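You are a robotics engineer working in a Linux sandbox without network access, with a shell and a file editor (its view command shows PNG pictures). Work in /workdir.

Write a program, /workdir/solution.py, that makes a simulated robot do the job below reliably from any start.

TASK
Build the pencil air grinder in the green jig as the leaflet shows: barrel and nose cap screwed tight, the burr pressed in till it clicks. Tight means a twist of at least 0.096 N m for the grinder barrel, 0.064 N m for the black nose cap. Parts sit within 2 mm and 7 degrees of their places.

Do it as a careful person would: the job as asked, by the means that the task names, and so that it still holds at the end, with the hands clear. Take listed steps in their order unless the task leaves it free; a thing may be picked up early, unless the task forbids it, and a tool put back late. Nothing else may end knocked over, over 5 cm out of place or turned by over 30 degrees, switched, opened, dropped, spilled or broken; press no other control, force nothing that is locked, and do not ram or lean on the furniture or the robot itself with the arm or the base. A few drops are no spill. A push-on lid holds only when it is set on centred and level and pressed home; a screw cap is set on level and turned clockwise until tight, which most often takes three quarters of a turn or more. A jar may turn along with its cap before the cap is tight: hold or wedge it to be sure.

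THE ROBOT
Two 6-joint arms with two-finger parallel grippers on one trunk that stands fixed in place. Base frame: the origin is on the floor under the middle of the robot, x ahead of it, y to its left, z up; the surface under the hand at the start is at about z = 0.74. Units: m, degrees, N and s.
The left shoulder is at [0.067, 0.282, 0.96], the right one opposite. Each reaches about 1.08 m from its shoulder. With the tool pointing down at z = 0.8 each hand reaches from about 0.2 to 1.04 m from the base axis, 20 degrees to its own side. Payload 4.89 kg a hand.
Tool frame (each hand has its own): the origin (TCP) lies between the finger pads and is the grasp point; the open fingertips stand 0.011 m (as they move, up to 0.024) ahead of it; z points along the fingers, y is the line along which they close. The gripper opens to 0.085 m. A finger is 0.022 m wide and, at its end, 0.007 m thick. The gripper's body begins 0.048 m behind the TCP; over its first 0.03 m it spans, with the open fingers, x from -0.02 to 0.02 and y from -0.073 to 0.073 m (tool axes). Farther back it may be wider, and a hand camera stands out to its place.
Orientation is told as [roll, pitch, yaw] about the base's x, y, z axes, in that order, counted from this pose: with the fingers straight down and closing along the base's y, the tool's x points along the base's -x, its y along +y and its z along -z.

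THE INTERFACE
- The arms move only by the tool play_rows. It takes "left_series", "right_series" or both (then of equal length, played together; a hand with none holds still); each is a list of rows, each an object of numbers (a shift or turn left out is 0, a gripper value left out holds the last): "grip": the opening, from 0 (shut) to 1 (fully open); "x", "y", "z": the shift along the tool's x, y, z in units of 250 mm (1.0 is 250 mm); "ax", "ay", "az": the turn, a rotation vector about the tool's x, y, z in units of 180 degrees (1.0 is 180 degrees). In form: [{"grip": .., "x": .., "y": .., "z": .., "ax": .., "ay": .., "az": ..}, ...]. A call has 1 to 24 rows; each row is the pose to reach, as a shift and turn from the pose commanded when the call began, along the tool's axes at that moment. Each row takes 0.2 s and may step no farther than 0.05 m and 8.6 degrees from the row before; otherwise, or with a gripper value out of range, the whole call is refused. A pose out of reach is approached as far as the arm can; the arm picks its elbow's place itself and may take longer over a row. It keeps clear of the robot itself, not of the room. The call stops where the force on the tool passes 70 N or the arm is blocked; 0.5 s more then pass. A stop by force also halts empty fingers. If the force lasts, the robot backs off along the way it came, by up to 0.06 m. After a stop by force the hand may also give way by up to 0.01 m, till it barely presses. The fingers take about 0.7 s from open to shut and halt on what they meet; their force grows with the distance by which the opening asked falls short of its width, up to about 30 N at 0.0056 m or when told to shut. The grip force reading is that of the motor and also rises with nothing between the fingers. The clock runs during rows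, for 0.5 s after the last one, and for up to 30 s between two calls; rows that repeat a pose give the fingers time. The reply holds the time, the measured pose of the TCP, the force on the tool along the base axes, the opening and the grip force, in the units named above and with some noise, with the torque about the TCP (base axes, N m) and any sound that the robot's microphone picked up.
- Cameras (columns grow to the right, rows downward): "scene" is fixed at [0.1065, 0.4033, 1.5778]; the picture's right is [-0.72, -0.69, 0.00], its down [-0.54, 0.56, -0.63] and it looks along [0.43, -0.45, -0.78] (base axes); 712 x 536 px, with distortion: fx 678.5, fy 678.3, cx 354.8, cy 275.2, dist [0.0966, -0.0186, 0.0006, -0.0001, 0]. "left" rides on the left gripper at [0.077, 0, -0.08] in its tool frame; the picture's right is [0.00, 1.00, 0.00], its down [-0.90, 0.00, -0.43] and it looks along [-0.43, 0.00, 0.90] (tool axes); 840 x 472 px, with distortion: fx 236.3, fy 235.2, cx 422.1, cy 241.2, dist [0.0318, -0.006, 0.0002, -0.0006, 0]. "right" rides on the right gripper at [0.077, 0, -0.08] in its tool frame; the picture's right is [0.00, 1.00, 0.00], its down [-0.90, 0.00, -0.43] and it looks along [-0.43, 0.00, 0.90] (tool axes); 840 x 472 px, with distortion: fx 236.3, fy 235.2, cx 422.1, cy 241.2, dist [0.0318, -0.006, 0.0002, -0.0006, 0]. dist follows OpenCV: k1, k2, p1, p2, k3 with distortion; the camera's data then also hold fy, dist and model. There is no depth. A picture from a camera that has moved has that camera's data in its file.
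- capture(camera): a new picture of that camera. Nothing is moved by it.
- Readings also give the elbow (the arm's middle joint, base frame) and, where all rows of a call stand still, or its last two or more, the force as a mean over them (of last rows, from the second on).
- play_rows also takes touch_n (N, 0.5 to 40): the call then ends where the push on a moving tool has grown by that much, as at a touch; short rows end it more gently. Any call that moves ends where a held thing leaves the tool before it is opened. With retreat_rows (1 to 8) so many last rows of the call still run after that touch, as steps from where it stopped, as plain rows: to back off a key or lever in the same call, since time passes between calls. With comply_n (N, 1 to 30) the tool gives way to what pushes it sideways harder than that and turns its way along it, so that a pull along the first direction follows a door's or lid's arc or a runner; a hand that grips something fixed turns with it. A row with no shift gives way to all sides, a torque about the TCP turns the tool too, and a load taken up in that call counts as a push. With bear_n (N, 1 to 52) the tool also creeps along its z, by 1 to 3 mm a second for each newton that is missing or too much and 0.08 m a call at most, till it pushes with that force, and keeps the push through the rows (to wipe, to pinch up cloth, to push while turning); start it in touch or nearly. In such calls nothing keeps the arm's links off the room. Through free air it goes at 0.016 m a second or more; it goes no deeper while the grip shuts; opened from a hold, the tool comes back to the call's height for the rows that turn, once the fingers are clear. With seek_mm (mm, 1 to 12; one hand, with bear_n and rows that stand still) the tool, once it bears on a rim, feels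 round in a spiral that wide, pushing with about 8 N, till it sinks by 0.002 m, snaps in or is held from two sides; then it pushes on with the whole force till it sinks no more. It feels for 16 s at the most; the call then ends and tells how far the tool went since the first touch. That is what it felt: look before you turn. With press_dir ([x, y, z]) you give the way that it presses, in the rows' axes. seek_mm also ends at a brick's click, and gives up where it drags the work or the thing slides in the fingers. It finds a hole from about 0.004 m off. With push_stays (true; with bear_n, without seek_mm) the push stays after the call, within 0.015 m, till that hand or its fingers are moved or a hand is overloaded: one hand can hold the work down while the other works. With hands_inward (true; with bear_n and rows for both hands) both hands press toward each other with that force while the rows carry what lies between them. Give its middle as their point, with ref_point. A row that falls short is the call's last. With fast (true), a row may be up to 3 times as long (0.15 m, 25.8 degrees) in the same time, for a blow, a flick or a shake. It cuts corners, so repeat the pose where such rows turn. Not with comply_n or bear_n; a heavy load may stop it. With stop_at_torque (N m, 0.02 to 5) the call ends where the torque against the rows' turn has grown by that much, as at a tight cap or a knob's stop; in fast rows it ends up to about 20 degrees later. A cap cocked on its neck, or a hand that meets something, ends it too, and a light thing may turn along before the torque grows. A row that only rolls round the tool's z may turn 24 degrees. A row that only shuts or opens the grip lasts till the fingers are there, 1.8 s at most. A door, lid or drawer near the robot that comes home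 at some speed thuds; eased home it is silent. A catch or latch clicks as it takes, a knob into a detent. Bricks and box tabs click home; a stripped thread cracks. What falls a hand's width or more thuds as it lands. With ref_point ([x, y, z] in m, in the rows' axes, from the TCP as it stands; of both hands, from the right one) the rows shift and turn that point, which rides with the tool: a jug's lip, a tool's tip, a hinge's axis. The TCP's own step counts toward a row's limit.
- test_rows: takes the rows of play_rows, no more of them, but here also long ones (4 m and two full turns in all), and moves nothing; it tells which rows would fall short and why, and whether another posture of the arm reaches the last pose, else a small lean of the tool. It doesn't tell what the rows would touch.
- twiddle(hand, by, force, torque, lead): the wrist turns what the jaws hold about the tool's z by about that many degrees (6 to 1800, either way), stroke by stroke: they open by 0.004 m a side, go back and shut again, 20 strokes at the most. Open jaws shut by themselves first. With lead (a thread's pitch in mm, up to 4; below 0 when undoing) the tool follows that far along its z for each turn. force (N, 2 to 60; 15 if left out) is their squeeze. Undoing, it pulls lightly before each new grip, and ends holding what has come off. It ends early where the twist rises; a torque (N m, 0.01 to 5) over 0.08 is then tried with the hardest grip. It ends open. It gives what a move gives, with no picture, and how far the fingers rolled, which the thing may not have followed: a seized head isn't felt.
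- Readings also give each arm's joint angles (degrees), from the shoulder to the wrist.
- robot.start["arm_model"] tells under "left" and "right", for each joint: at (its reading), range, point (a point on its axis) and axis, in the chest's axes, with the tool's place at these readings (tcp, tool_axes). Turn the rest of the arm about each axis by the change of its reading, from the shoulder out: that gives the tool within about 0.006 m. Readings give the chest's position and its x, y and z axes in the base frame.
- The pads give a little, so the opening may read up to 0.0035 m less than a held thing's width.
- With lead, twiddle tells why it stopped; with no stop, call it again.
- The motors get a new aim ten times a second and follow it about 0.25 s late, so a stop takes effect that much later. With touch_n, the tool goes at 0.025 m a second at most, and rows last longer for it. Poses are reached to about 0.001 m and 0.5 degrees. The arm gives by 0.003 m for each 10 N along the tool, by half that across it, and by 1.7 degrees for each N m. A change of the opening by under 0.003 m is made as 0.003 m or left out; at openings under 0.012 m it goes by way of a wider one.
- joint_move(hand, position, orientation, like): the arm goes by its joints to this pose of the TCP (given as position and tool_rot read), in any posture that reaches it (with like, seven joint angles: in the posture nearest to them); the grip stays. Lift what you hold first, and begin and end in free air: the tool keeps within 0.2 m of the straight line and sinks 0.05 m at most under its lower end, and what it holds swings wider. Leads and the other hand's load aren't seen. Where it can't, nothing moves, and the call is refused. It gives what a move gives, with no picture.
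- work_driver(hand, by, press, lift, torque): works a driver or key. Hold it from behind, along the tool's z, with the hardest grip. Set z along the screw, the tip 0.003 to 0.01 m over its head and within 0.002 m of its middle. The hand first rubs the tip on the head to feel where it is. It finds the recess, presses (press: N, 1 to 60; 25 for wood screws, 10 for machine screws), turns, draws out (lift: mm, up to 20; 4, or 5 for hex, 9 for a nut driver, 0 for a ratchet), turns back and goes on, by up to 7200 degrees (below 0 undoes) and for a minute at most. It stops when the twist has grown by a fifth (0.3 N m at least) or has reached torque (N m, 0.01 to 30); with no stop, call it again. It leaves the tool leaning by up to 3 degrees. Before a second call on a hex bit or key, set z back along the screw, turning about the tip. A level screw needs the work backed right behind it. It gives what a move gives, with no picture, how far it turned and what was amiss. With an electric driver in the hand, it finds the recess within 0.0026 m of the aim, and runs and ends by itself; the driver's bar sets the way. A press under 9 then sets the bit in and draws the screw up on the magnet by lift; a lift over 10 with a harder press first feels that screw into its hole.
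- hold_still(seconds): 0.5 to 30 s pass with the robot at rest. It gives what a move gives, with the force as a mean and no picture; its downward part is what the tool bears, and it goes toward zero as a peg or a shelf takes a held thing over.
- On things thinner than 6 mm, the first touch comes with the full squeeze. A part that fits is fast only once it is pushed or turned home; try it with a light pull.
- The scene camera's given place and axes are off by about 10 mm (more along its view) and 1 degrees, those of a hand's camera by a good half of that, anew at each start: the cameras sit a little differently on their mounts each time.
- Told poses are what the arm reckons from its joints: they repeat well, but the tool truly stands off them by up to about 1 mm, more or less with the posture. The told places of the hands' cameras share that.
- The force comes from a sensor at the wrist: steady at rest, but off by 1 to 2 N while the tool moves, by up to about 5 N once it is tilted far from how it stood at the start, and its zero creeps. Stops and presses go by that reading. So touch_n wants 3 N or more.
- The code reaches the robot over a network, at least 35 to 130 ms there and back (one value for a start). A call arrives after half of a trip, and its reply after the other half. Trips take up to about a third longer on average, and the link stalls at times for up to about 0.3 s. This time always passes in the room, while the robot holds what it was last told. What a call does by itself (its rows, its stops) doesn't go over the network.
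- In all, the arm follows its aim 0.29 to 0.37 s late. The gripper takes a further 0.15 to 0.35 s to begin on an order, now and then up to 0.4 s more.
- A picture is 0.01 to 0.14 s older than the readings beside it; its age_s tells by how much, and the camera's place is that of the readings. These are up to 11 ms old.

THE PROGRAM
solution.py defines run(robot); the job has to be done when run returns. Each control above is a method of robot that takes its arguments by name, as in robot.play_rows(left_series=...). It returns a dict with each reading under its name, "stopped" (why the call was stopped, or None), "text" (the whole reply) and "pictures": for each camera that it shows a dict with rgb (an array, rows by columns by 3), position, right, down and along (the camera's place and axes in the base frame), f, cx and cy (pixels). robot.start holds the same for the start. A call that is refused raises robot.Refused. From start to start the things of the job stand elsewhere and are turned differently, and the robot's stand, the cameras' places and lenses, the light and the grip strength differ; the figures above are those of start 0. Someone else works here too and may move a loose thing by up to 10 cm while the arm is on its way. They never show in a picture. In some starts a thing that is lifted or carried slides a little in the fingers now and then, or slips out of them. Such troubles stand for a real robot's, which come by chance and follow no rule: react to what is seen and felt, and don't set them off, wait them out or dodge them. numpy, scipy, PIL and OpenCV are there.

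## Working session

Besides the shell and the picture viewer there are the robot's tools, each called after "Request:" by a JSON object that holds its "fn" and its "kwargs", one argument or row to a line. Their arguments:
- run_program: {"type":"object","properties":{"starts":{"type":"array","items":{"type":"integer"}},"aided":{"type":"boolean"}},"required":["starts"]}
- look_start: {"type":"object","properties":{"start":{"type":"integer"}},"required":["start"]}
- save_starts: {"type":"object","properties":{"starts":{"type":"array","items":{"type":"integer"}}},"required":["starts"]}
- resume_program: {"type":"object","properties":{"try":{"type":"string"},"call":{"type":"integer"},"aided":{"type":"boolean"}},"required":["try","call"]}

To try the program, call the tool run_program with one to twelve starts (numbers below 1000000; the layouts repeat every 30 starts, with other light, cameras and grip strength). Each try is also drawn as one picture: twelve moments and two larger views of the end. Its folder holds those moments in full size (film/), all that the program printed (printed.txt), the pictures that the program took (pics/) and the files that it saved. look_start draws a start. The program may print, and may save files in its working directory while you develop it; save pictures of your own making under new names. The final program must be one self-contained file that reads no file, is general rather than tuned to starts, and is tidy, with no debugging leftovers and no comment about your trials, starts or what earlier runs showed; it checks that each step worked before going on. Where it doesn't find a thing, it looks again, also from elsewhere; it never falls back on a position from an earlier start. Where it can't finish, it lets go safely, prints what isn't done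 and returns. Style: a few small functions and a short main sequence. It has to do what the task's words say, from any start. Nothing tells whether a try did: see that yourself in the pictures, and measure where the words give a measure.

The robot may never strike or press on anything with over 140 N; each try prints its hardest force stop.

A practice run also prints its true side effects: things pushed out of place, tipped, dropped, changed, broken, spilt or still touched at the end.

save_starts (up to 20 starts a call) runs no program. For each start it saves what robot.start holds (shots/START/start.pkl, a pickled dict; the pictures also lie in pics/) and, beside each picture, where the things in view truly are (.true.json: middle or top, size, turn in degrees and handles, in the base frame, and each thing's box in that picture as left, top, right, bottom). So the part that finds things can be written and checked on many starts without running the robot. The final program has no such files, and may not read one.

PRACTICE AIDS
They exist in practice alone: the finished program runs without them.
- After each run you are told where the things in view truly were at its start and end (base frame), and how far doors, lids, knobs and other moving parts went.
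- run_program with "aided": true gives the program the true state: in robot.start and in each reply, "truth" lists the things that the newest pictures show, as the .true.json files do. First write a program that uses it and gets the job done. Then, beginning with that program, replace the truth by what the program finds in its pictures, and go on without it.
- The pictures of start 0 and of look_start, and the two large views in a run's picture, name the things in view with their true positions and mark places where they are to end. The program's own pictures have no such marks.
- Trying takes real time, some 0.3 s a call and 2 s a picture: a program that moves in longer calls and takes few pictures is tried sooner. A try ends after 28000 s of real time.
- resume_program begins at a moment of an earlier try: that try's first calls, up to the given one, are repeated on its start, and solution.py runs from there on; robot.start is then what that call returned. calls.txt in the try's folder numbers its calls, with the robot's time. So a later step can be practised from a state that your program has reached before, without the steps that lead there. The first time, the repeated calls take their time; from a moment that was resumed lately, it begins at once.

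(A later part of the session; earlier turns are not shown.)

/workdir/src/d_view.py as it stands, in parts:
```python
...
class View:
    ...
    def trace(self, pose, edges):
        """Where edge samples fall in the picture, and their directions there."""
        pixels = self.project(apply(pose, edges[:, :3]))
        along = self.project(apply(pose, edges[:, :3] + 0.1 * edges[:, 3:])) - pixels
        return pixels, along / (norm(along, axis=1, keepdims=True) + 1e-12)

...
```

Request:
{"fn": "run_program", "kwargs": {
  "starts": [0,1,2,3,4,5],
  "aided": true
}}

```text
start 0: the program ran to its end; ended at 391 s after 235 calls; force stops 0; side effects: none; picture: runs/011_start0/film.png
truly, at the start (base frame, m): inlet stem middle [0.544, 0.066, 0.772], turned -69.0 degrees; green seal middle [0.452, 0.257, 0.763], turned -58.0 degrees; ribbed throttle sleeve middle [0.532, 0.241, 0.771], turned -58.0 degrees; green seal middle [0.51, 0.163, 0.763], turned -58.0 degrees; red end plate middle [0.653, 0.056, 0.747], turned -12.0 degrees; vaned rotor middle [0.561, 0.194, 0.793], turned -58.0 degrees; brass liner middle [0.503, 0.288, 0.775], turned -58.0 degrees; blue-sealed bearing middle [0.451, -0.027, 0.765], turned -108.0 degrees; white silencer middle [0.508, -0.046, 0.768], turned -108.0 degrees; grinder barrel middle [0.475, -0.15, 0.797], turned -108.0 degrees; black nose cap middle [0.417, -0.132, 0.769], turned -108.0 degrees; golden burr middle [0.435, -0.079, 0.772], turned -108.0 degrees; right parts board middle [0.463, -0.089, 0.752], turned -108.0 degrees; left parts board middle [0.506, 0.225, 0.752], turned -58.0 degrees; leaflet middle [0.854, -0.045, 0.873], turned -86.0 degrees
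truly, at the end (base frame, m): inlet stem middle [0.598, 0.025, 0.788], turned -90.0 degrees; green seal middle [0.598, 0.024, 0.787], turned -57.0 degrees; ribbed throttle sleeve middle [0.598, 0.025, 0.799], turned -57.0 degrees; green seal middle [0.599, 0.025, 0.811], turned -58.0 degrees; red end plate middle [0.598, 0.025, 0.822], turned -12.0 degrees; vaned rotor middle [0.561, 0.194, 0.793], turned -58.0 degrees; brass liner middle [0.503, 0.288, 0.775], turned -58.0 degrees; blue-sealed bearing middle [0.451, -0.027, 0.765], turned -108.0 degrees; white silencer middle [0.508, -0.046, 0.768], turned -108.0 degrees; grinder barrel middle [0.475, -0.15, 0.797], turned -108.0 degrees; black nose cap middle [0.417, -0.132, 0.769], turned -108.0 degrees; golden burr middle [0.435, -0.079, 0.772], turned -108.0 degrees; right parts board middle [0.463, -0.089, 0.752], turned -108.0 degrees; left parts board middle [0.506, 0.225, 0.752], turned -58.0 degrees
rt(bench, part)
    ~~~~~~~~^^^^^^^^^^^^^
  File "solution.py", line 969, in fit_part
    if try_fitting(bench, part):
       ~~~~~~~~~~~^^^^^^^^^^^^^
  File "solution.py", line 933, in try_fitting
    if not take(bench, part):
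           ~~~~^^^^^^^^^^^^^
  File "solution.py", line 794, in take
    top_view = locate(bench, part)
  File "solution.py", line 741, in locate
    search(bench, part, part.rest[:2])
    ~~~~~~^^^^^^^^^^^^^^^^^^^^^^^^^^^^
  File "solution.py", line 717, in search
    raise Trouble(f"the {part.name} is not to be found")
<run_path>.Trouble: the rotor is not to be found

real 442 cpu 17

start 1: the program ran to its end; ended at 918 s after 425 calls; force stops 0; side effects: none; picture: runs/011_start1/film.png
truly, at the start (base frame, m): inlet stem middle [0.703, 0.099, 0.772], turned 20.0 degrees; green seal middle [0.461, 0.178, 0.763], turned -85.0 degrees; ribbed throttle sleeve middle [0.526, 0.129, 0.771], turned -85.0 degrees; green seal middle [0.471, 0.069, 0.763], turned -85.0 degrees; red end plate middle [0.699, 0.293, 0.747], turned -155.0 degrees; vaned rotor middle [0.531, 0.074, 0.793], turned -85.0 degrees; brass liner middle [0.521, 0.184, 0.775], turned -85.0 degrees; blue-sealed bearing middle [0.627, -0.163, 0.765], turned -74.0 degrees; white silencer middle [0.684, -0.147, 0.768], turned -74.0 degrees; grinder barrel middle [0.714, -0.252, 0.797], turned -74.0 degrees; black nose cap middle [0.657, -0.269, 0.769], turned -74.0 degrees; golden burr middle [0.642, -0.216, 0.772], turned -74.0 degrees; left parts board middle [0.496, 0.126, 0.752], turned -85.0 degrees; right parts board middle [0.671, -0.208, 0.752], turned -74.0 degrees; leaflet middle [0.896, 0.038, 0.873], turned -80.0 degrees
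truly, at the end (base frame, m): inlet stem middle [0.598, 0.025, 0.788], turned 28.0 degrees; green seal middle [0.598, 0.025, 0.787], turned -84.0 degrees; ribbed throttle sleeve middle [0.598, 0.025, 0.799], turned -54.0 degrees; green seal middle [0.598, 0.025, 0.811], turned -85.0 degrees; red end plate middle [0.631, 0.058, 0.756], turned -57.0 degrees; vaned rotor middle [0.577, 0.078, 0.755], turned -166.0 degrees; brass liner middle [0.581, 0.07, 0.755], turned -155.0 degrees; blue-sealed bearing middle [0.567, 0.1, 0.753], turned -167.0 degrees; white silencer middle [0.562, 0.111, 0.752], turned 32.0 degrees; grinder barrel middle [0.598, 0.025, 0.85], turned -75.0 degrees; black nose cap middle [0.598, 0.025, 0.889], turned -72.0 degrees; golden burr middle [0.642, -0.216, 0.772], turned -74.0 degrees; left parts board middle [0.496, 0.126, 0.752], turned -85.0 degrees; right parts board middle [0.671, -0.208, 0.752], turned -74.0 degrees; leaflet middle [0.896, 0.038, 0.873], turned -80.0 degrees
Traceback (most recent call last):
  File "solution.py", line 1045, in run
    try: _run(r)
         ~~~~^^^
  File "solution.py", line 982, in run
    fit_part(bench, part)
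    ~~~~~~~~^^^^^^^^^^^^^
  File "solution.py", line 975, in fit_part
    raise Trouble(f"the {part.name} would not go in")
<run_path>.Trouble: the burr would not go in

real 1342 cpu 23

start 2: the program ran to its end; ended at 937 s after 430 calls; force stops 0; side effects: none; picture: runs/011_start2/film.png
truly, at the start (base frame, m): inlet stem middle [0.707, 0.007, 0.772], turned -149.0 degrees; green seal middle [0.641, 0.212, 0.763], turned -127.0 degrees; ribbed throttle sleeve middle [0.655, 0.132, 0.771], turned -127.0 degrees; green seal middle [0.574, 0.125, 0.763], turned -127.0 degrees; red end plate middle [0.584, -0.023, 0.747], turned 131.0 degrees; vaned rotor middle [0.622, 0.088, 0.793], turned -127.0 degrees; brass liner middle [0.689, 0.176, 0.775], turned -127.0 degrees; blue-sealed bearing middle [0.517, -0.179, 0.765], turned -90.0 degrees; white silencer middle [0.577, -0.179, 0.768], turned -90.0 degrees; grinder barrel middle [0.578, -0.289, 0.797], turned -90.0 degrees; black nose cap middle [0.518, -0.289, 0.769], turned -90.0 degrees; golden burr middle [0.518, -0.234, 0.772], turned -90.0 degrees; right parts board middle [0.548, -0.234, 0.752], turned -90.0 degrees; left parts board middle [0.632, 0.15, 0.752], turned -127.0 degrees; leaflet middle [0.892, -0.089, 0.873], turned -89.0 degrees
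truly, at the end (base frame, m): inlet stem middle [0.648, -0.075, 0.788], turned -154.0 degrees; green seal middle [0.648, -0.075, 0.787], turned -127.0 degrees; ribbed throttle sleeve middle [0.648, -0.075, 0.799], turned -127.0 degrees; green seal middle [0.648, -0.075, 0.811], turned -127.0 degrees; red end plate middle [0.638, 0.014, 0.747], turned -35.0 degrees; vaned rotor middle [0.663, -0.019, 0.755], turned 2.0 degrees; brass liner middle [0.663, -0.033, 0.755], turned -2.0 degrees; blue-sealed bearing middle [0.664, 0.009, 0.753], turned -1.0 degrees; white silencer middle [0.679, 0.078, 0.747], turned -91.0 degrees; grinder barrel middle [0.648, -0.075, 0.85], turned -91.0 degrees; black nose cap middle [0.648, -0.075, 0.889], turned -86.0 degrees; golden burr middle [0.518, -0.234, 0.772], turned -90.0 degrees; left parts board middle [0.632, 0.15, 0.752], turned -127.0 degrees; leaflet middle [0.892, -0.089, 0.873], turned -89.0 degrees; right parts board middle [0.548, -0.234, 0.752], turned -90.0 degrees
art(bench, part)
    ~~~~~~~~^^^^^^^^^^^^^
  File "solution.py", line 969, in fit_part
    if try_fitting(bench, part):
       ~~~~~~~~~~~^^^^^^^^^^^^^
  File "solution.py", line 933, in try_fitting
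    if not take(bench, part):
           ~~~~^^^^^^^^^^^^^
  File "solution.py", line 794, in take
    top_view = locate(bench, part)
  File "solution.py", line 741, in locate
    search(bench, part, part.rest[:2])
    ~~~~~~^^^^^^^^^^^^^^^^^^^^^^^^^^^^
  File "solution.py", line 717, in search
    raise Trouble(f"the {part.name} is not to be found")
<run_path>.Trouble: the burr is not to be found

real 1344 cpu 31

start 3: the program ran to its end; ended at 918 s after 497 calls; force stops 0; side effects: none; picture: runs/011_start3/film.png
truly, at the start (base frame, m): inlet stem middle [0.68, 0.089, 0.772], turned 101.0 degrees; green seal middle [0.575, 0.265, 0.763], turned -99.0 degrees; ribbed throttle sleeve middle [0.626, 0.202, 0.771], turned -99.0 degrees; green seal middle [0.558, 0.157, 0.763], turned -99.0 degrees; red end plate middle [0.495, 0.143, 0.747], turned 135.0 degrees; vaned rotor middle [0.617, 0.147, 0.793], turned -99.0 degrees; brass liner middle [0.635, 0.256, 0.775], turned -99.0 degrees; blue-sealed bearing middle [0.524, -0.134, 0.765], turned -93.0 degrees; white silencer middle [0.584, -0.137, 0.768], turned -93.0 degrees; grinder barrel middle [0.579, -0.247, 0.797], turned -93.0 degrees; black nose cap middle [0.519, -0.244, 0.769], turned -93.0 degrees; golden burr middle [0.521, -0.189, 0.772], turned -93.0 degrees; right parts board middle [0.551, -0.19, 0.752], turned -93.0 degrees; left parts board middle [0.596, 0.206, 0.752], turned -99.0 degrees; leaflet middle [0.871, -0.017, 0.873], turned -100.0 degrees
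truly, at the end (base frame, m): inlet stem middle [0.598, -0.025, 0.788], turned 88.0 degrees; green seal middle [0.598, -0.025, 0.787], turned -100.0 degrees; ribbed throttle sleeve middle [0.598, -0.024, 0.799], turned -129.0 degrees; green seal middle [0.598, -0.025, 0.811], turned -99.0 degrees; red end plate middle [0.645, 0.003, 0.748], turned -74.0 degrees; vaned rotor middle [0.628, 0.049, 0.751], turned -21.0 degrees; brass liner middle [0.623, 0.031, 0.755], turned -14.0 degrees; blue-sealed bearing middle [0.633, 0.069, 0.748], turned -27.0 degrees; white silencer middle [0.699, 0.072, 0.747], turned 41.0 degrees; grinder barrel middle [0.598, -0.025, 0.85], turned -94.0 degrees; black nose cap middle [0.598, -0.025, 0.889], turned -92.0 degrees; golden burr middle [0.6, -0.028, 0.834], turned 147.0 degrees; right parts board middle [0.551, -0.19, 0.752], turned -93.0 degrees; left parts board middle [0.596, 0.207, 0.752], turned -99.0 degrees
real 1367 cpu 20

start 4: the program ran to its end; ended at 319 s after 180 calls; force stops 0; side effects: none; picture: runs/011_start4/film.png
truly, at the start (base frame, m): inlet stem middle [0.736, -0.193, 0.772], turned 97.0 degrees; green seal middle [0.454, 0.21, 0.763], turned -54.0 degrees; ribbed throttle sleeve middle [0.535, 0.2, 0.771], turned -54.0 degrees; green seal middle [0.518, 0.12, 0.763], turned -54.0 degrees; red end plate middle [0.488, 0.099, 0.747], turned 69.0 degrees; vaned rotor middle [0.567, 0.155, 0.793], turned -54.0 degrees; brass liner middle [0.503, 0.245, 0.775], turned -54.0 degrees; blue-sealed bearing middle [0.51, -0.082, 0.765], turned -101.0 degrees; white silencer middle [0.569, -0.093, 0.768], turned -101.0 degrees; grinder barrel middle [0.548, -0.201, 0.797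], turned -101.0 degrees; black nose cap middle [0.489, -0.189, 0.769], turned -101.0 degrees; golden burr middle [0.5, -0.136, 0.772], turned -101.0 degrees; right parts board middle [0.529, -0.141, 0.752], turned -101.0 degrees; left parts board middle [0.511, 0.182, 0.752], turned -54.0 degrees
truly, at the end (base frame, m): inlet stem middle [0.648, 0.025, 0.788], turned 90.0 degrees; green seal middle [0.648, 0.025, 0.787], turned -54.0 degrees; ribbed throttle sleeve middle [0.648, 0.025, 0.799], turned -54.0 degrees; green seal middle [0.648, 0.024, 0.811], turned -54.0 degrees; red end plate middle [0.488, 0.099, 0.747], turned 69.0 degrees; vaned rotor middle [0.567, 0.155, 0.793], turned -54.0 degrees; brass liner middle [0.503, 0.245, 0.775], turned -54.0 degrees; blue-sealed bearing middle [0.51, -0.082, 0.765], turned -101.0 degrees; white silencer middle [0.569, -0.093, 0.768], turned -101.0 degrees; grinder barrel middle [0.548, -0.201, 0.797], turned -101.0 degrees; black nose cap middle [0.489, -0.189, 0.769], turned -101.0 degrees; golden burr middle [0.5, -0.136, 0.772], turned -101.0 degrees; left parts board middle [0.511, 0.182, 0.752], turned -54.0 degrees; right parts board middle [0.529, -0.141, 0.752], turned -101.0 degrees; leaflet middle [0.944, 0.014, 0.873], turned -88.0 degrees
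un
    fit_part(bench, part)
    ~~~~~~~~^^^^^^^^^^^^^
  File "solution.py", line 969, in fit_part
    if try_fitting(bench, part):
       ~~~~~~~~~~~^^^^^^^^^^^^^
  File "solution.py", line 933, in try_fitting
    if not take(bench, part):
           ~~~~^^^^^^^^^^^^^
  File "solution.py", line 796, in take
    grasp, opening = choose_grasp(bench, part)
                     ~~~~~~~~~~~~^^^^^^^^^^^^^
  File "solution.py", line 789, in choose_grasp
    raise Trouble(f"there is no room for the fingers at the {part.name}")
<run_path>.Trouble: there is no room for the fingers at the red end plate

real 384 cpu 15

start 5: the program ran to its end; ended at 816 s after 361 calls; force stops 0; side effects: none; picture: runs/011_start5/film.png
truly, at the start (base frame, m): inlet stem middle [0.816, -0.218, 0.772], turned 147.0 degrees; green seal middle [0.714, 0.264, 0.763], turned -86.0 degrees; ribbed throttle sleeve middle [0.778, 0.213, 0.771], turned -86.0 degrees; green seal middle [0.723, 0.154, 0.763], turned -86.0 degrees; red end plate middle [0.609, 0.042, 0.747], turned 155.0 degrees; vaned rotor middle [0.782, 0.159, 0.793], turned -86.0 degrees; brass liner middle [0.774, 0.268, 0.775], turned -86.0 degrees; blue-sealed bearing middle [0.618, -0.138, 0.765], turned -82.0 degrees; white silencer middle [0.677, -0.129, 0.768], turned -82.0 degrees; grinder barrel middle [0.693, -0.238, 0.797], turned -82.0 degrees; black nose cap middle [0.633, -0.246, 0.769], turned -82.0 degrees; golden burr middle [0.626, -0.192, 0.772], turned -82.0 degrees; left parts board middle [0.748, 0.211, 0.752], turned -86.0 degrees; right parts board middle [0.655, -0.188, 0.752], turned -82.0 degrees; leaflet middle [0.969, 0.052, 0.873], turned -103.0 degrees
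truly, at the end (base frame, m): inlet stem middle [0.698, 0.025, 0.788], turned 148.0 degrees; green seal middle [0.698, 0.025, 0.787], turned -83.0 degrees; ribbed throttle sleeve middle [0.698, 0.025, 0.799], turned -54.0 degrees; green seal middle [0.698, 0.025, 0.811], turned -83.0 degrees; red end plate middle [0.77, 0.032, 0.747], turned -142.0 degrees; vaned rotor middle [0.698, 0.082, 0.755], turned 5.0 degrees; brass liner middle [0.698, 0.071, 0.755], turned 0.0 degrees; blue-sealed bearing middle [0.698, 0.105, 0.754], turned 2.0 degrees; white silencer middle [0.697, 0.122, 0.757], turned -23.0 degrees; grinder barrel middle [0.698, 0.025, 0.85], turned -80.0 degrees; black nose cap middle [0.698, 0.025, 0.889], turned -82.0 degrees; golden burr middle [0.697, 0.028, 0.834], turned -84.0 degrees; right parts board middle [0.655, -0.188, 0.752], turned -82.0 degrees
real 1107 cpu 17
```

```bash
cd /workdir && awk '/===== inlet/,0' runs/011_start5/trace.txt | grep -v capture | sed 's/ T\[[^]]*\]//; s/stopped in row/STOP/; s/ (\(left\|right\) hand)//' | cut -c1-170 | awk '/===== silencer/,0' | head -150
```

```text
>> ===== silencer
#266  right_=7 t460.0 r [774.9, 26.7, 870.8] [0.0, 0.3, -0.2] F[-0.4, -0.1, 0.4] w25.2 g0.0 
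>> axis [-0.03  0.15] 0.51
>>    truth-est rotor [ 0.2 -0.6 -0.2] tilt 0 0.0 yaw -85.0
>>    truth-est bearing [ 0.2 -0.6 -0.2] tilt 0 0.0 yaw -81.0
#268  right_=10 t463.3 r [753.8, -126.4, 871.8] [0.1, 0.2, -0.2] F[-0.1, 0.3, 0.0] w29.2 g0.1 
>> confirm [ 0.91 -0.51  0.    0.    0.  ] 1.0
#270  right_=6 t465.4 r [677.5, -128.9, 871.4] [0.0, 0.2, -0.2] F[0.3, 0.0, 0.0] w29.2 g0.1 
#271  right_=4 t467.0 r [678.0, -129.0, 812.7] [0.0, 0.3, -0.2] F[-0.4, -0.1, 0.2] w29.2 g0.2 
>> pre [ 0.07 -0.13  0.    0.    0.  ] 0.9
>>    truth-est silencer [-0.4 -0.4 -0.2] tilt 0 0.0 yaw -82.0
#273  right_=2 t468.3 r [678.4, -129.0, 807.4] [0.0, 0.2, -0.2] F[-0.4, -0.2, 0.3] w29.2 g0.0 
#274  right_=9 touch_=4 t470.9 r [677.6, -129.2, 787.3] [0.0, 0.2, -0.2] F[-0.2, -0.1, 0.2] w29.2 g0.1 
#275  right_=1 t472.2 r [677.6, -129.2, 787.3] [0.0, 0.2, -0.2] F[-0.3, 0.2, 0.4] w15.2 g28.1 
>> held -0.16 -0.1 15.2
>> TRUE in hand silencer [-0.4 -0.8 -0.2] -0.2
#277  right_=3 t473.7 r [677.6, -129.4, 802.2] [0.1, 0.2, -0.2] F[-0.1, 0.0, -0.2] w15.2 g28.0 
#278  right_=11 t476.7 r [697.5, 25.2, 936.8] [0.0, 0.0, 0.1] F[0.0, -0.5, 0.0] w15.2 g27.8 
>> TRUE in hand silencer [-0.3 -0.2  0.3] 1.0
#280  right_=2 t478.0 r [697.2, 25.3, 929.5] [0.0, 0.0, 0.1] F[-0.3, 0.2, 0.3] w15.2 g28.3 
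#281  right_=1 t478.9 r [697.2, 25.3, 929.5] [0.0, 0.0, 0.1] F[-0.3, 0.2, 0.2] w15.2 g27.7 
#282  right_=7 touch_=4 t481.1 r [697.6, 25.5, 923.2] [0.0, 0.0, 0.1] F[-0.3, 0.2, 0.2] w15.2 g28.4 
#283  right_=12 touch_=4 t484.3 r [697.6, 25.4, 893.9] [0.0, 0.0, 0.1] F[-0.3, 0.1, 0.5] w15.2 g27.3 
#284  right_=7 touch_=4 t486.2 r [697.7, 25.5, 891.9] [0.0, 0.0, 0.1] F[-0.3, 0.0, 1.2] w15.2 g28.0 STOP 7: touch
>> stopped at 109.6 143 109
#285  right_=1 t487.6 r [697.8, 25.5, 891.9] [0.0, 0.0, 0.1] F[-0.2, 0.0, 0.5] w25.2 g0.2 
#286  right_=5 t489.4 r [697.5, 25.5, 921.3] [0.0, 0.0, 0.1] F[0.1, 0.3, -0.3] w25.2 g0.1 
>> ===== barrel
#287  right_=7 t491.6 r [774.8, 26.6, 870.8] [0.0, 0.0, 0.1] F[-0.5, 0.0, 0.2] w25.2 g0.1 
>> axis [0.01 0.26] 0.41
>>    truth-est rotor [ 0.2 -0.7 -0.2] tilt 0 0.0 yaw -85.0
>>    truth-est silencer [-0.8 -0.7 -0.2] tilt 0 0.0 yaw -81.0
#289  right_=16 t496.1 r [768.8, -235.4, 871.5] [0.0, 0.0, 0.1] F[-0.5, 0.3, -0.3] w34.4 g0.1 
>> confirm [ 0.99 -0.82  0.    0.    0.  ] 0.97
#291  right_=6 t498.2 r [693.0, -237.8, 871.5] [0.0, -0.1, 0.1] F[-0.1, 0.0, 0.1] w34.4 g0.0 
#292  right_=2 t499.4 r [693.0, -237.7, 871.4] [0.0, 0.0, 0.1] F[0.1, 0.1, 0.3] w34.4 g0.1 
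>> pre [-0.17  0.45  0.    0.    0.  ] 0.9
>>    truth-est barrel [-0.1 -0.4 -0.7] tilt 0 0.0 yaw -82.0
#294  right_=2 t500.7 r [693.2, -237.6, 866.4] [0.0, 0.0, 0.1] F[-0.3, -0.1, 0.4] w34.4 g0.1 
#295  right_=14 touch_=4 t504.2 r [693.5, -237.7, 833.3] [0.0, 0.0, 0.1] F[-0.1, 0.0, 0.5] w34.4 g0.1 
#296  right_=1 t505.6 r [693.5, -237.7, 833.3] [0.0, 0.0, 0.1] F[0.0, 0.3, 0.3] w20.0 g27.7 
>> held -0.39 -0.1 20.0
>> TRUE in hand barrel [-0.1 -0.3  0.3] 0.0
#298  right_=3 t507.1 r [693.2, -237.8, 848.3] [0.0, 0.0, 0.1] F[-0.3, 0.0, -0.7] w20.0 g27.9 
#299  right_=17 t511.3 r [698.1, 25.3, 963.2] [0.0, 0.0, 0.1] F[-0.3, -0.2, -1.2] w20.0 g27.9 
>> TRUE in hand barrel [ 0.3 -0.3  0.4] 0.0
#301  right_=2 t512.5 r [698.3, 25.5, 954.9] [0.0, 0.0, 0.1] F[0.0, -0.1, -0.4] w20.0 g27.8 
#302  right_=1 t513.5 r [698.3, 25.5, 954.8] [0.0, 0.0, 0.1] F[-0.2, 0.2, -0.5] w20.0 g27.8 heard: thud, thud
#303  right_=6 touch_=4 t515.5 r [698.2, 25.4, 949.5] [0.0, 0.0, 0.1] F[-0.1, 0.0, -0.4] w20.0 g27.8 
#304  right_=22 touch_=4 t520.6 r [698.7, 25.5, 894.6] [0.0, 0.0, 0.1] F[-0.7, 0.2, -0.1] w20.0 g28.0 
#305  right_=13 touch_=4 t523.1 r [698.4, 25.3, 889.6] [0.0, 0.0, 0.1] F[-0.4, 0.1, 0.7] w20.0 g27.2 STOP 9: touch
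>> stopped at 61.3 123 57.5
#306  right_=5 bear_n=5 t524.8 r [698.5, 25.4, 889.6] [0.0, 0.0, 0.1] F[-0.7, -0.1, 4.2] w20.0 g27.4 
#307 twiddle hand=right by=1500 force=20 torque=0.15 lead=1.2 t590.6 r [698.4, 25.3, 887.3] [-0.3, -0.4, -129.8] F[-0.5, -0.2, 0.0] w31.2 g0.1 fingers rolled: 1030.0 | st
>> twiddle 59.0
#308 twiddle hand=right by=1500 force=20 torque=0.15 lead=1.2 t637.6 r [698.2, 25.4, 886.5] [0.3, 0.5, 40.4] F[-0.6, 0.2, -0.4] w30.4 g0.0 fingers rolled: 410.0 | strokes
>> twiddle 58.21
#309  right_=1 t638.6 r [698.2, 25.3, 886.5] [0.3, 0.5, 40.4] F[-0.6, 0.2, -0.5] w30.4 g0.0 
#310  right_=5 t640.4 r [698.1, 25.4, 916.1] [0.3, 0.5, 40.4] F[-0.8, 0.6, -0.4] w30.4 g0.2 
>> ===== nose cap
#311  right_=8 t642.8 r [775.4, 27.1, 871.0] [0.1, 0.1, -0.1] F[-0.9, 0.0, 0.0] w30.4 g0.1 
>> axis [-0.2  -0.12] 0.36
>>    truth-est rotor [   0.4   56.7 -106.2] tilt 91 0.0 yaw 5.0
>>    truth-est barrel [ 0.4 -0.3 -0.2] tilt 0 0.0 yaw -79.0
#313  right_=16 t647.1 r [709.9, -243.5, 871.2] [0.2, 0.1, -0.1] F[-0.3, 0.7, -0.1] w34.4 g0.2 
>> confirm [ 1.02 -0.65  0.    0.    0.  ] 0.83
#315  right_=6 t649.2 r [634.0, -246.8, 871.3] [0.1, 0.0, -0.1] F[-0.5, 0.5, -0.2] w34.4 g0.1 
#316  right_=4 t650.8 r [633.8, -246.0, 815.0] [0.1, 0.1, -0.1] F[-0.5, 0.2, 0.1] w34.4 g0.1 
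>> pre [ 0.28 -0.05  0.    0.    0.  ] 0.67
>>    truth-est nose cap [-0.9  0.2 -0.2] tilt 0 0.0 yaw -82.0
#318  right_=2 t652.1 r [633.9, -246.0, 808.8] [0.1, 0.1, -0.1] F[-0.5, 0.3, 0.3] w34.4 g0.2 
#319  right_=7 touch_=4 t654.3 r [634.1, -246.1, 792.9] [0.1, 0.1, -0.1] F[-0.7, -0.1, 0.5] w34.4 g0.0 
#320  right_=1 t655.6 r [634.0, -246.0, 792.8] [0.1, 0.1, -0.1] F[-0.7, 0.1, 0.3] w20.4 g27.7 
>> held -0.02 -0.1 20.4
>> TRUE in hand nose cap [-0.9 -0.  -0.2] -0.1
#322  right_=3 t657.1 r [633.7, -246.0, 808.0] [0.1, 0.1, -0.1] F[-0.5, 0.1, -0.3] w20.4 g27.7 
#323  right_=17 t661.3 r [696.7, 25.5, 942.1] [0.2, 0.1, -0.1] F[-0.6, 0.1, -0.5] w20.4 g27.2 
>> TRUE in hand nose cap [-0.6 -0.6  0.5] -0.2
#325  right_=2 t662.7 r [696.8, 25.3, 934.5] [0.1, 0.1, -0.1] F[-0.5, 0.3, 0.0] w20.4 g27.6 
#326  right_=1 t663.7 r [696.9, 25.3, 934.6] [0.2, 0.1, -0.1] F[-0.4, 0.4, 0.2] w20.4 g28.1 
#327  right_=6 touch_=4 t665.6 r [696.8, 25.5, 928.4] [0.2, 0.1, -0.1] F[-0.8, 0.2, 0.1] w20.4 g27.8 
#328  right_=3 touch_=4 t667.0 r [697.1, 25.4, 921.4] [0.1, 0.1, -0.1] F[-0.7, 0.3, -0.3] w20.4 g27.9 
#329  right_=13 touch_=4 t669.7 r [697.4, 25.4, 915.2] [0.1, 0.0, -0.1] F[-0.3, 0.4, 0.7] w20.4 g28.2 STOP 10: touch
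>> stopped at 127.4 143 125
#330  right_=5 bear_n=5 t671.4 r [697.2, 25.2, 915.2] [0.2, -0.1, -0.1] F[-0.4, 0.1, 4.0] w20.4 g27.8 
#331 twiddle hand=right by=1500 force=20 torque=0.1 lead=1.2 t738.5 r [697.9, 24.9, 913.4] [0.2, 0.0, -129.1] F[-0.5, 0.7, -0.4] w31.2 g0.0 fingers rolled: 1030.0 | strok
>> twiddle 125.6
#332 twiddle hand=right by=1500 force=20 torque=0.1 lead=1.2 t762.3 r [698.1, 25.2, 913.0] [-0.2, 0.1, 48.6] F[-0.5, 0.3, -0.4] w30.8 g0.1 fingers rolled: 43.0 | strokes:
>> twiddle 125.2
#333  right_=1 t763.2 r [698.1, 25.2, 913.0] [-0.2, 0.1, 48.6] F[-0.5, 0.3, -0.5] w30.8 g0.0 
#334  right_=5 t765.0 r [698.0, 25.4, 942.8] [-0.2, 0.0, 48.6] F[-0.4, 0.4, -0.5] w30.8 g0.1 
>> ===== burr
#335  right_=10 t767.8 r [775.0, 27.6, 871.0] [-0.1, 0.0, 0.1] F[-0.7, 0.3, -0.2] w30.8 g0.0 
>> axis [-0.01  0.11] 0.48
>>    truth-est rotor [   0.2   56.5 -106.2] tilt 91 0.0 yaw 5.0
>>    truth-est nose cap [ 0.2 -0.5 -0.2] tilt 0 0.0 yaw -82.0
#337  right_=14 t771.9 r [702.4, -189.4, 871.1] [-0.1, 0.0, 0.1] F[-0.4, 0.4, -0.5] w20.8 g0.0 
>> confirm [ 0.26 -0.11  0.    0.    0.  ] 0.45
#339  right_=6 t774.0 r [625.8, -191.2, 871.2] [-0.1, 0.0, 0.1] F[-0.4, 0.4, -0.2] w20.8 g0.2 
#340  right_=3 t775.4 r [625.3, -191.2, 829.5] [-0.1, 0.0, 0.1] F[-0.4, 0.4, -0.3] w20.8 g0.0 
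>> pre [ 0.7  -0.51  0.    0.    0.  ] 0.38
>>    truth-est burr [ 0.2 -0.5 -0.2] tilt 0 0.0 yaw -82.0
#342  right_=2 t776.7 r [625.9, -191.9, 823.7] [-0.1, 0.0, 0.1] F[-0.6, 0.5, -0.2] w20.8 g0.0 
#343  right_=10 touch_=4 t779.5 r [625.9, -192.0, 801.0] [-0.1, 0.0, 0.1] F[0.1, 0.3, 0.1] w20.8 g0.0 
#344  right_=1 t781.0 r [625.8, -192.0, 801.0] [-0.1, 0.0, 0.1] F[-0.2, 0.3, 0.1] w6.4 g26.2 
>> held 0.01 0.2 6.4
>> TRUE in hand burr [ 0.2  0.1 -0.2] 0.9
#346  right_=3 t782.5 r [626.3, -191.7, 816.2] [-0.1, 0.0, 0.1] F[-0.4, 0.0, -0.9] w6.4 g26.5 
#347  right_=15 t786.3 r [697.1, 25.3, 960.0] [0.4, -0.1, 0.1] F[-0.6, 0.2, -0.5] w6.4 g26.6 
>> TRUE in hand burr [-0.2 -0.5  0.8] 0.6
#349  right_=2 t787.6 r [697.7, 25.6, 952.5] [0.4, -0.1, 0.1] F[-0.7, 0.3, -0.1] w6.4 g26.1 
#350  right_=1 t788.5 r [697.7, 25.6, 952.5] [0.5, -0.1, 0.1] F[-0.5, 0.4, -0.1] w6.4 g26.3 
#351  right_=7 touch_=4 t790.7 r [697.9, 25.8, 946.5] [0.5, -0.1, 0.1] F[-0.4, 0.5, 0.0] w6.4 g26.1 
#352  right_=12 touch_=4 t793.9 r [696.9, 25.5, 934.5] [0.5, -0.1, 0.1] F[-0.3, 0.7, -0.2] w6.4 g26.6 
>> stopped at 129.5 143 133
#353  right_=10 bear_n=15 t796.6 r [698.1, 25.7, 920.4] [0.2, -0.1, 0.1] F[-1.4, 0.0, 15.4] w6.4 g26.8 
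>> press 115.4
#354  right_=10 bear_n=28 t799.4 r [698.9, 26.0, 920.6] [0.3, -0.3, 0.1] F[-2.5, -0.4, 28.6] w6.4 g26.6 
>> press 115.6
#355  right_=10 bear_n=40 t802.2 r [699.2, 26.3, 920.5] [0.3, -0.5, 0.1] F[-3.1, -1.0, 39.9] w6.4 g26.8 
>> press 115.5
#356  right_=1 t804.5 r [699.7, 26.7, 921.3] [0.3, -0.5, 0.1] F[-0.5, 0.0, -0.2] w16.0 g0.0 
#357  right_=5 t806.3 r [697.7, 25.2, 928.7] [0.1, -0.1, 0.1] F[-0.3, 0.6, -0.6] w16.0 g0.1 
#358  right_=7 t808.5 r [772.6, 26.2, 850.8] [-0.2, 0.4, 0.1] F[-0.7, 0.7, 0.1] w16.0 g0.0 
>> axis [-0.02  0.02] 0.12
>>    truth-est burr [ -0.8   2.6 -75.2] tilt 10 0.0 yaw -84.0
>>    truth-est burr [ -0.8   2.6 -75.2] tilt 10 0.0 yaw -84.0
#360  right_=24 t814.2 r [507.2, -324.0, 1020.8] [-0.2, 0.3, 0.1] F[-0.4, 0.7, 0.0] w40.0 g0.1 
#361  right_=6 t816.2 r [449.4, -399.8, 1055.2] [-0.2, 0.3, 0.1] F[-0.3, 0.5, -0.4] w40.0 g0.1 
```

```bash
cd /workdir && for s in 0 1 2 3 4 5; do echo "--- $s"; grep '>>' runs/011_start$s/trace.txt | awk '/===== inlet/,0' | grep -E '=====|stopped at|SLIDE|DROP|confirm|pre |axis' | sed 's/>> //; s/stopped at/@/; s/\[.*\]//' | awk '/^@/{printf "@%s ", $2; next} /=====/{printf "\n%s %s: ", $2,$3; next} {printf "%s%s ", substr($1,1,1), $2}'; echo; done
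```

```text
--- 0

inlet stem: c0.59 p0.64 @11.9 @11.9 @-0.1 
first seal: a0.49 c0.86 p0.72 @58.0 @58.0 @29.1 
throttle sleeve: a0.37 c1.0 p0.84 @58.1 @57.7 @32.9 
second seal: a0.54 c0.88 p0.8 @58.0 @57.7 @57.8 @57.1 @57.7 @57.0 @57.6 @57.5 @57.7 @52.4 
red end: a0.61 c1.0 p0.83 @58.1 
rotor : a1.0 c0.39 c0.39 
--- 1

inlet stem: c0.58 p0.62 @12.6 @12.6 @12.8 @12.8 @12.6 @12.6 @12.8 @12.7 @12.2 @12.2 @0.1 
first seal: a0.63 c1.0 p0.81 @29.0 
throttle sleeve: a0.42 c0.96 p0.89 @57.7 @32.5 
second seal: a0.41 c0.99 p0.85 @58.1 @52.9 
red end: a0.6 c1.0 p0.87 D a0.49 c1.0 p0.87 D a0.47 c1.0 p0.91 @58.6 
rotor : a1.0 c0.4 p0.85 @66.9 
brass liner: a0.68 c1.0 p0.89 @73.3 
bearing : a0.58 c1.0 p0.91 @101.4 
silencer : a0.59 c1.0 p0.93 @109.4 
barrel : a0.46 c0.96 p0.92 @124.1 @123.1 @61.2 
nose cap: a0.6 c0.8 p0.83 @127.5 
burr : a0.46 c0.33 c0.34 c0.47 p0.23 a0.48 c0.49 p0.34 a0.53 c0.53 p0.27 a0.6 c0.45 p0.31 a0.45 c0.46 p0.27 
--- 2

inlet stem: c0.61 p0.66 @14.6 @13.7 @13.7 @13.7 @13.2 @13.1 @8.9 @1.2 
first seal: a0.52 c1.0 p0.73 @29.1 
throttle sleeve: a0.29 c1.0 p0.84 @33.1 
second seal: a0.4 c0.96 p0.82 @52.7 
red end: a0.53 c1.0 p0.92 @58.5 
rotor : a1.0 c0.49 p0.79 @67.1 
brass liner: a0.52 c0.94 p0.88 @100.9 @100.6 @72.9 
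bearing : a0.41 c1.0 p0.81 @101.3 
silencer : a0.39 c1.0 p0.91 @109.6 
barrel : a0.42 c1.0 p0.94 @61.1 
nose cap: a0.57 c0.86 p0.69 @127.3 
burr : a0.56 c0.32 c0.35 
--- 3

inlet stem: c0.57 p0.67 @13.9 @13.7 @13.6 @13.5 @13.9 @13.2 @13.4 @13.2 @13.6 @13.5 @13.2 @13.1 @13.2 @13.1 @13.4 @13.4 @13.2 @13.1 @12.8 @12.8 @13.0 @12.9 @13.1 @12.9 @12.8 @12.7 @12.9 @12.8 @12.9 @12.9 @13.1 @13.0 @13.0 @13.0 @13.0 @13.0 @13.2 @13.2 @12.8 @12.8 @13.2 @13.2 @13.0 @13.0 @13.2 @13.2 @13.3 @13.2 c0.49 p0.58 @12.3 @12.3 @12.0 @12.0 @11.4 @-0.1 
first seal: a0.53 c0.94 p0.79 @57.4 @28.7 
throttle sleeve: a0.37 c0.97 p0.82 @32.9 
second seal: a0.52 c0.99 p0.79 @52.9 
red end: a0.59 c1.0 p0.78 @58.3 
rotor : a1.0 c0.48 p0.71 @67.0 
brass liner: a0.59 c0.88 p0.85 @73.2 
bearing : a0.44 c1.0 p0.9 @101.4 
silencer : a0.48 c1.0 p0.91 @109.6 
barrel : a0.44 c0.94 p0.91 @124.1 @123.2 @61.1 
nose cap: a0.55 c0.75 p0.77 @127.9 
burr : a0.56 c0.44 p0.5 @128.7 a0.62 
--- 4

inlet stem: c0.45 p0.54 @12.6 @12.6 @12.3 @12.3 @12.1 @12.1 @-0.0 
first seal: a0.57 c0.83 p0.77 @57.6 @28.6 
throttle sleeve: a0.46 c1.0 p0.85 @57.6 @32.9 
second seal: a0.25 c0.96 p0.8 @58.0 @52.6 
red end: a0.51 c0.96 
--- 5

inlet stem: c0.45 p0.56 @12.4 @12.4 @12.7 @12.7 @12.3 @12.3 @12.1 @12.1 @-0.1 
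first seal: a0.51 c0.82 p0.67 @28.9 
throttle sleeve: a0.3 c0.99 p0.68 @33.4 
second seal: a0.29 c0.91 p0.69 @53.1 
red end: a0.47 c0.93 p0.8 @58.3 
rotor : a0.84 c0.6 p0.71 @66.9 
brass liner: a0.53 c0.81 p0.73 @73.0 
bearing : a0.29 c1.0 p0.76 @101.5 
silencer : a0.51 c1.0 p0.9 @109.6 
barrel : a0.41 c0.97 p0.9 @61.3 
nose cap: a0.36 c0.83 p0.67 @127.4 
burr : a0.48 c0.45 p0.38 @129.5 a0.12 
```

```bash
cd /workdir && cat > tr.sh <<'E'
# usage: tr.sh run from-pattern count
awk "/$2/,0" runs/$1/trace.txt | grep -v capture | sed 's/ T\[[^]]*\]//; s/stopped in row/STOP/; s/ (\(left\|right\) hand)//; s/\(left_s\|right_\)=/n/; s/, /,/g' | cut -c1-${4:-200} | head -${3:-40}
E
sh tr.sh 011_start1 '===== red' 62 260 | tail -50; sh tr.sh 011_start3 '===== inlet' 50 | tail -42
```

```text
#185  n7 touch_=4 t320.1 l [699.3,292.9,770.2] [0.1,0.0,0.1] F[0.0,0.5,-0.1] w31.2 g0.1 
#186  n1 t321.5 l [699.2,293.0,770.3] [0.1,0.0,0.1] F[-0.5,0.4,0.9] w14.8 g23.0 
>> held 0.07 0.0 14.8
>> TRUE in hand red end plate [-0.3 -0.  -0.3] 1.9
#188  n3 t323.1 l [698.8,292.8,784.9] [0.1,0.0,0.1] F[-0.2,-0.1,-0.3] w14.8 g22.6 
#189  n20 t327.0 l [619.5,82.7,877.1] [0.2,0.0,0.1] F[-0.3,0.3,-0.2] w0.0 g18.5 heard: thud | STOP 16: the held thing left the tool; the commanded pose is now the measured one
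>> DROPPED
#190  n1 t328.6 l [619.4,82.4,877.2] [0.1,0.0,0.1] F[-0.5,0.5,-0.1] w30.0 g0.0 
#191  n6 t331.2 l [667.9,83.6,934.2] [0.1,0.0,0.1] F[-0.5,0.3,-0.1] w85.3 g0.0 
>> strays [[36.0,92.0,0.46]]
#193  n6 t334.1 l [712.6,117.0,870.9] [0.1,0.0,0.1] F[-0.3,0.0,-0.1] w50.4 g0.0 
>> strays [[36.0,92.0,0.42]]
#195  n6 t336.4 l [633.8,117.3,871.3] [0.1,0.0,0.1] F[0.1,0.7,0.1] w50.4 g0.2 
>> recognise [[0.92,0.92,36.26,92.74,0.0,0.0,0.0],[0.81,0.91,36.31,92.42,0.0,101.31,3.29],[0.69,0.79,38.2,92.32,0.0,166.25,20.88]]
#197  n8 t339.5 l [676.2,25.4,871.1] [0.2,0.0,0.1] F[-0.2,0.2,-0.4] w50.4 g0.0 
>> axis [ 0.   -0.04] 0.49
>>    truth-est inlet stem [ 0.   0.1 -0.3] tilt 0 0.0 yaw 28.0
>>    truth-est second seal [ 0.  -0.9 -0.3] tilt 0 0.0 yaw -85.0
#199  n8 t342.6 l [712.7,118.6,871.3] [0.1,0.0,0.1] F[-0.2,-0.1,0.1] w29.3 g0.0 
>> confirm [-0.06 -0.12  0.    0.    0.  ] 1.0
#201  n6 t344.7 l [634.6,118.0,870.7] [0.1,0.0,0.1] F[0.4,-0.1,0.7] w29.3 g0.0 
#202  n5 t346.6 l [633.4,117.7,792.3] [-0.3,-0.1,0.1] F[0.0,0.0,0.4] w29.3 g0.1 
>> pre [0.01 0.14 0.   0.   0.  ] 0.87
>>    truth-est red end plate [-0.2  0.4 -0.3] tilt 0 0.0 yaw -157.0
#204  n2 t348.0 l [634.0,117.7,786.2] [-0.3,-0.1,0.1] F[0.1,0.1,0.0] w29.3 g0.0 
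#205  n7 touch_=4 t350.2 l [634.1,117.6,770.1] [-0.3,-0.1,0.1] F[-0.9,0.0,-0.6] w29.3 g0.1 
#206  n1 t351.8 l [634.1,117.6,770.1] [-0.3,-0.1,0.1] F[-0.7,0.1,-0.3] w14.4 g23.1 
>> held 0.03 0.2 14.4
>> TRUE in hand red end plate [-0.2 -0.5 -0.3] 1.7
#208  n3 t353.4 l [633.9,117.6,785.1] [-0.3,-0.1,0.1] F[-0.9,0.5,-0.7] w14.4 g22.6 
#209  n10 t354.7 l [633.6,118.0,870.3] [-0.3,-0.1,0.1] F[-0.9,1.2,0.1] w0.0 g17.1 STOP 3: the held thing left the tool; the commanded pose is now the measured one
>> DROPPED
#210  n1 t356.3 l [633.7,117.9,870.7] [-0.3,-0.1,0.1] F[-0.7,0.7,-0.1] w30.0 g0.0 
#211  n6 t358.4 l [681.8,118.3,934.6] [0.1,0.1,0.1] F[-0.4,0.5,-0.3] w85.3 g0.1 
>> strays [[36.0,92.0,0.47]]
#213  n4 t360.9 l [712.7,117.7,871.2] [0.1,0.1,0.1] F[-0.3,-0.4,0.0] w50.4 g0.0 
>> strays [[36.0,92.0,0.43]]
#215  n6 t363.1 l [634.3,117.3,871.5] [0.1,0.0,0.1] F[0.1,0.3,-0.2] w50.4 g0.1 
>> recognise [[0.84,0.84,35.74,92.41,0.0,0.0,0.0],[0.76,0.86,36.26,91.97,0.0,143.68,7.46],[0.49,0.49,36.14,93.57,0.0,257.85,97.94]]
#217  n8 t366.2 l [676.3,25.3,871.3] [-0.1,-0.1,0.1] F[-0.4,0.4,0.1] w50.4 g0.0 
>> axis [ 0.28 -0.09] 0.47
>>    truth-est inlet stem [-0.2  0.2 -0.3] tilt 0 0.0 yaw 28.0
>>    truth-est second seal [-0.2 -0.8 -0.3] tilt 0 0.0 yaw -85.0
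#219  n8 t369.2 l [712.4,118.5,871.4] [-0.2,-0.2,0.1] F[0.3,0.3,0.0] w29.3 g0.0 
>> confirm [-0.08  0.12  0.    0.    0.  ] 1.0
#221  n6 t371.5 l [633.3,117.6,871.0] [-0.2,-0.2,0.1] F[-0.1,0.4,0.0] w29.3 g0.1 
#222  n5 t373.3 l [634.0,117.5,791.9] [-0.2,-0.1,0.1] F[-0.9,0.2,-0.1] w29.3 g0.0 
>> pre [ 0.55 -0.4   0.    0.    0.  ] 0.91
>>    truth-est red end plate [ 0.1 -0.3 -0.3] tilt 0 0.0 yaw -157.0
#224  n2 t374.7 l [633.7,117.7,786.0] [-0.2,-0.2,0.1] F[-0.7,0.2,0.3] w29.3 g0.1 
#66  n13 touch_=4 t128.1 r [678.3,90.1,805.9] [-0.1,0.0,0.2] F[-0.4,0.3,0.4] w29.6 g0.0 
#67  n1 t129.5 r [678.4,90.0,806.0] [-0.1,0.0,0.2] F[-0.2,0.1,0.8] w15.2 g27.7 
>> held 0.95 -0.2 15.2
>> TRUE in hand inlet stem [0.6 0.1 0.2] -0.1
#69  n3 t130.8 r [678.2,89.9,821.0] [-0.1,0.0,0.2] F[-0.8,0.4,-1.2] w15.2 g27.6 
#70  n12 t133.9 r [595.5,-24.4,913.2] [-0.1,0.1,0.2] F[-0.1,0.2,-0.2] w15.2 g27.9 
>> TRUE in hand inlet stem [ 0.6 -0.5  0. ] -0.1
#72  n9 t136.4 r [595.4,-24.5,839.6] [-0.1,0.1,0.2] F[-0.6,0.4,0.5] w15.2 g27.5 
#73  n4 t137.8 r [595.0,-23.6,840.1] [-0.1,0.0,-29.9] F[0.1,0.7,0.0] w15.2 g27.1 
#74  n6 touch_=4 t139.9 r [594.9,-23.3,835.9] [-0.1,0.0,-29.8] F[0.3,0.6,0.8] w15.2 g28.2 STOP 6: touch
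>> stopped at 13.9 14 0
#75  n2 touch_=7 t140.9 r [595.0,-23.3,835.9] [-0.2,0.1,-29.8] F[-0.7,-0.2,4.9] w15.2 g27.6 
#76  n4 touch_=7 t142.2 r [595.3,-23.7,835.7] [-0.1,0.0,-29.8] F[0.1,0.7,0.4] w15.2 g28.0 STOP 4: touch
>> stopped at 13.7 14 0
#77  n1 t143.0 r [595.4,-23.7,838.6] [-0.2,0.0,-29.8] F[-0.4,0.2,-0.3] w15.2 g27.1 
#78  n1 t143.8 r [595.4,-23.7,839.0] [-0.1,0.1,-22.6] F[-0.4,0.4,-0.4] w15.2 g27.9 
#79  n5 touch_=4 t146.0 r [595.4,-23.6,835.6] [-0.1,0.1,-22.7] F[0.0,0.1,1.1] w15.2 g27.7 STOP 5: touch
>> stopped at 13.6 14 0
#80  n2 touch_=7 t147.0 r [595.5,-23.6,835.6] [-0.1,0.1,-22.7] F[-0.1,0.2,3.6] w15.2 g28.2 
#81  n4 touch_=7 t148.1 r [595.7,-23.7,835.5] [-0.1,0.0,-22.7] F[0.7,0.1,1.5] w15.2 g28.0 STOP 3: touch
>> stopped at 13.5 14 0
#82  n1 t149.0 r [595.3,-24.0,838.1] [-0.2,0.1,-22.7] F[-0.5,0.2,-0.6] w15.2 g27.7 
#83  n1 t149.8 r [595.2,-23.9,838.6] [-0.1,0.1,-15.1] F[-0.2,0.5,-0.8] w15.2 g27.6 
#84  n5 touch_=4 t151.4 r [595.3,-23.7,835.9] [-0.1,0.1,-15.2] F[0.1,0.6,0.6] w15.2 g28.1 STOP 5: touch
>> stopped at 13.9 14 0
#85  n2 touch_=7 t152.5 r [595.4,-23.7,835.8] [-0.1,0.1,-15.2] F[-0.5,-0.2,5.1] w15.2 g27.5 
#86  n4 touch_=7 t153.7 r [596.0,-24.1,835.2] [-0.1,-0.1,-15.2] F[1.0,0.8,0.3] w15.2 g27.7 STOP 3: touch
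>> stopped at 13.2 14 0
#87  n1 t154.5 r [595.3,-24.1,838.4] [-0.1,0.1,-15.2] F[-0.8,0.1,-0.6] w15.2 g28.0 
#88  n1 t155.3 r [595.3,-24.1,837.9] [-0.1,0.1,-7.7] F[-0.5,0.2,-0.9] w15.2 g26.9 
#89  n5 touch_=4 t157.4 r [595.2,-24.0,835.4] [-0.1,0.1,-7.7] F[-0.4,0.6,0.9] w15.2 g27.9 STOP 5: touch
>> stopped at 13.4 14 0
#90  n2 touch_=7 t158.4 r [595.2,-24.0,835.4] [-0.2,0.1,-7.7] F[-0.6,0.3,3.4] w15.2 g27.5 
#91  n4 touch_=7 t159.6 r [595.4,-24.0,835.2] [-0.1,0.1,-7.7] F[-0.2,0.4,0.5] w15.2 g27.4 STOP 3: touch
>> stopped at 13.2 14 0
#92  n1 t160.5 r [595.5,-24.0,838.1] [-0.1,0.1,-7.7] F[-0.9,0.2,-0.7] w15.2 g28.0 
#93  n1 t161.3 r [594.8,-24.5,838.3] [-0.1,0.1,0.1] F[0.1,0.1,-0.6] w15.2 g27.7 
#94  n5 touch_=4 t163.0 r [595.3,-24.5,835.6] [-0.1,0.1,0.1] F[-0.2,0.1,0.4] w15.2 g27.8 STOP 5: touch
>> stopped at 13.6 14 0
#95  n2 touch_=7 t164.1 r [595.4,-24.5,835.5] [-0.1,0.1,0.1] F[-0.6,-0.3,2.8] w15.2 g27.5 
#96  n4 touch_=7 t165.2 r [595.6,-24.5,835.5] [-0.1,0.1,0.0] F[0.1,0.0,0.9] w15.2 g28.5 STOP 3: touch
>> stopped at 13.5 14 0
```

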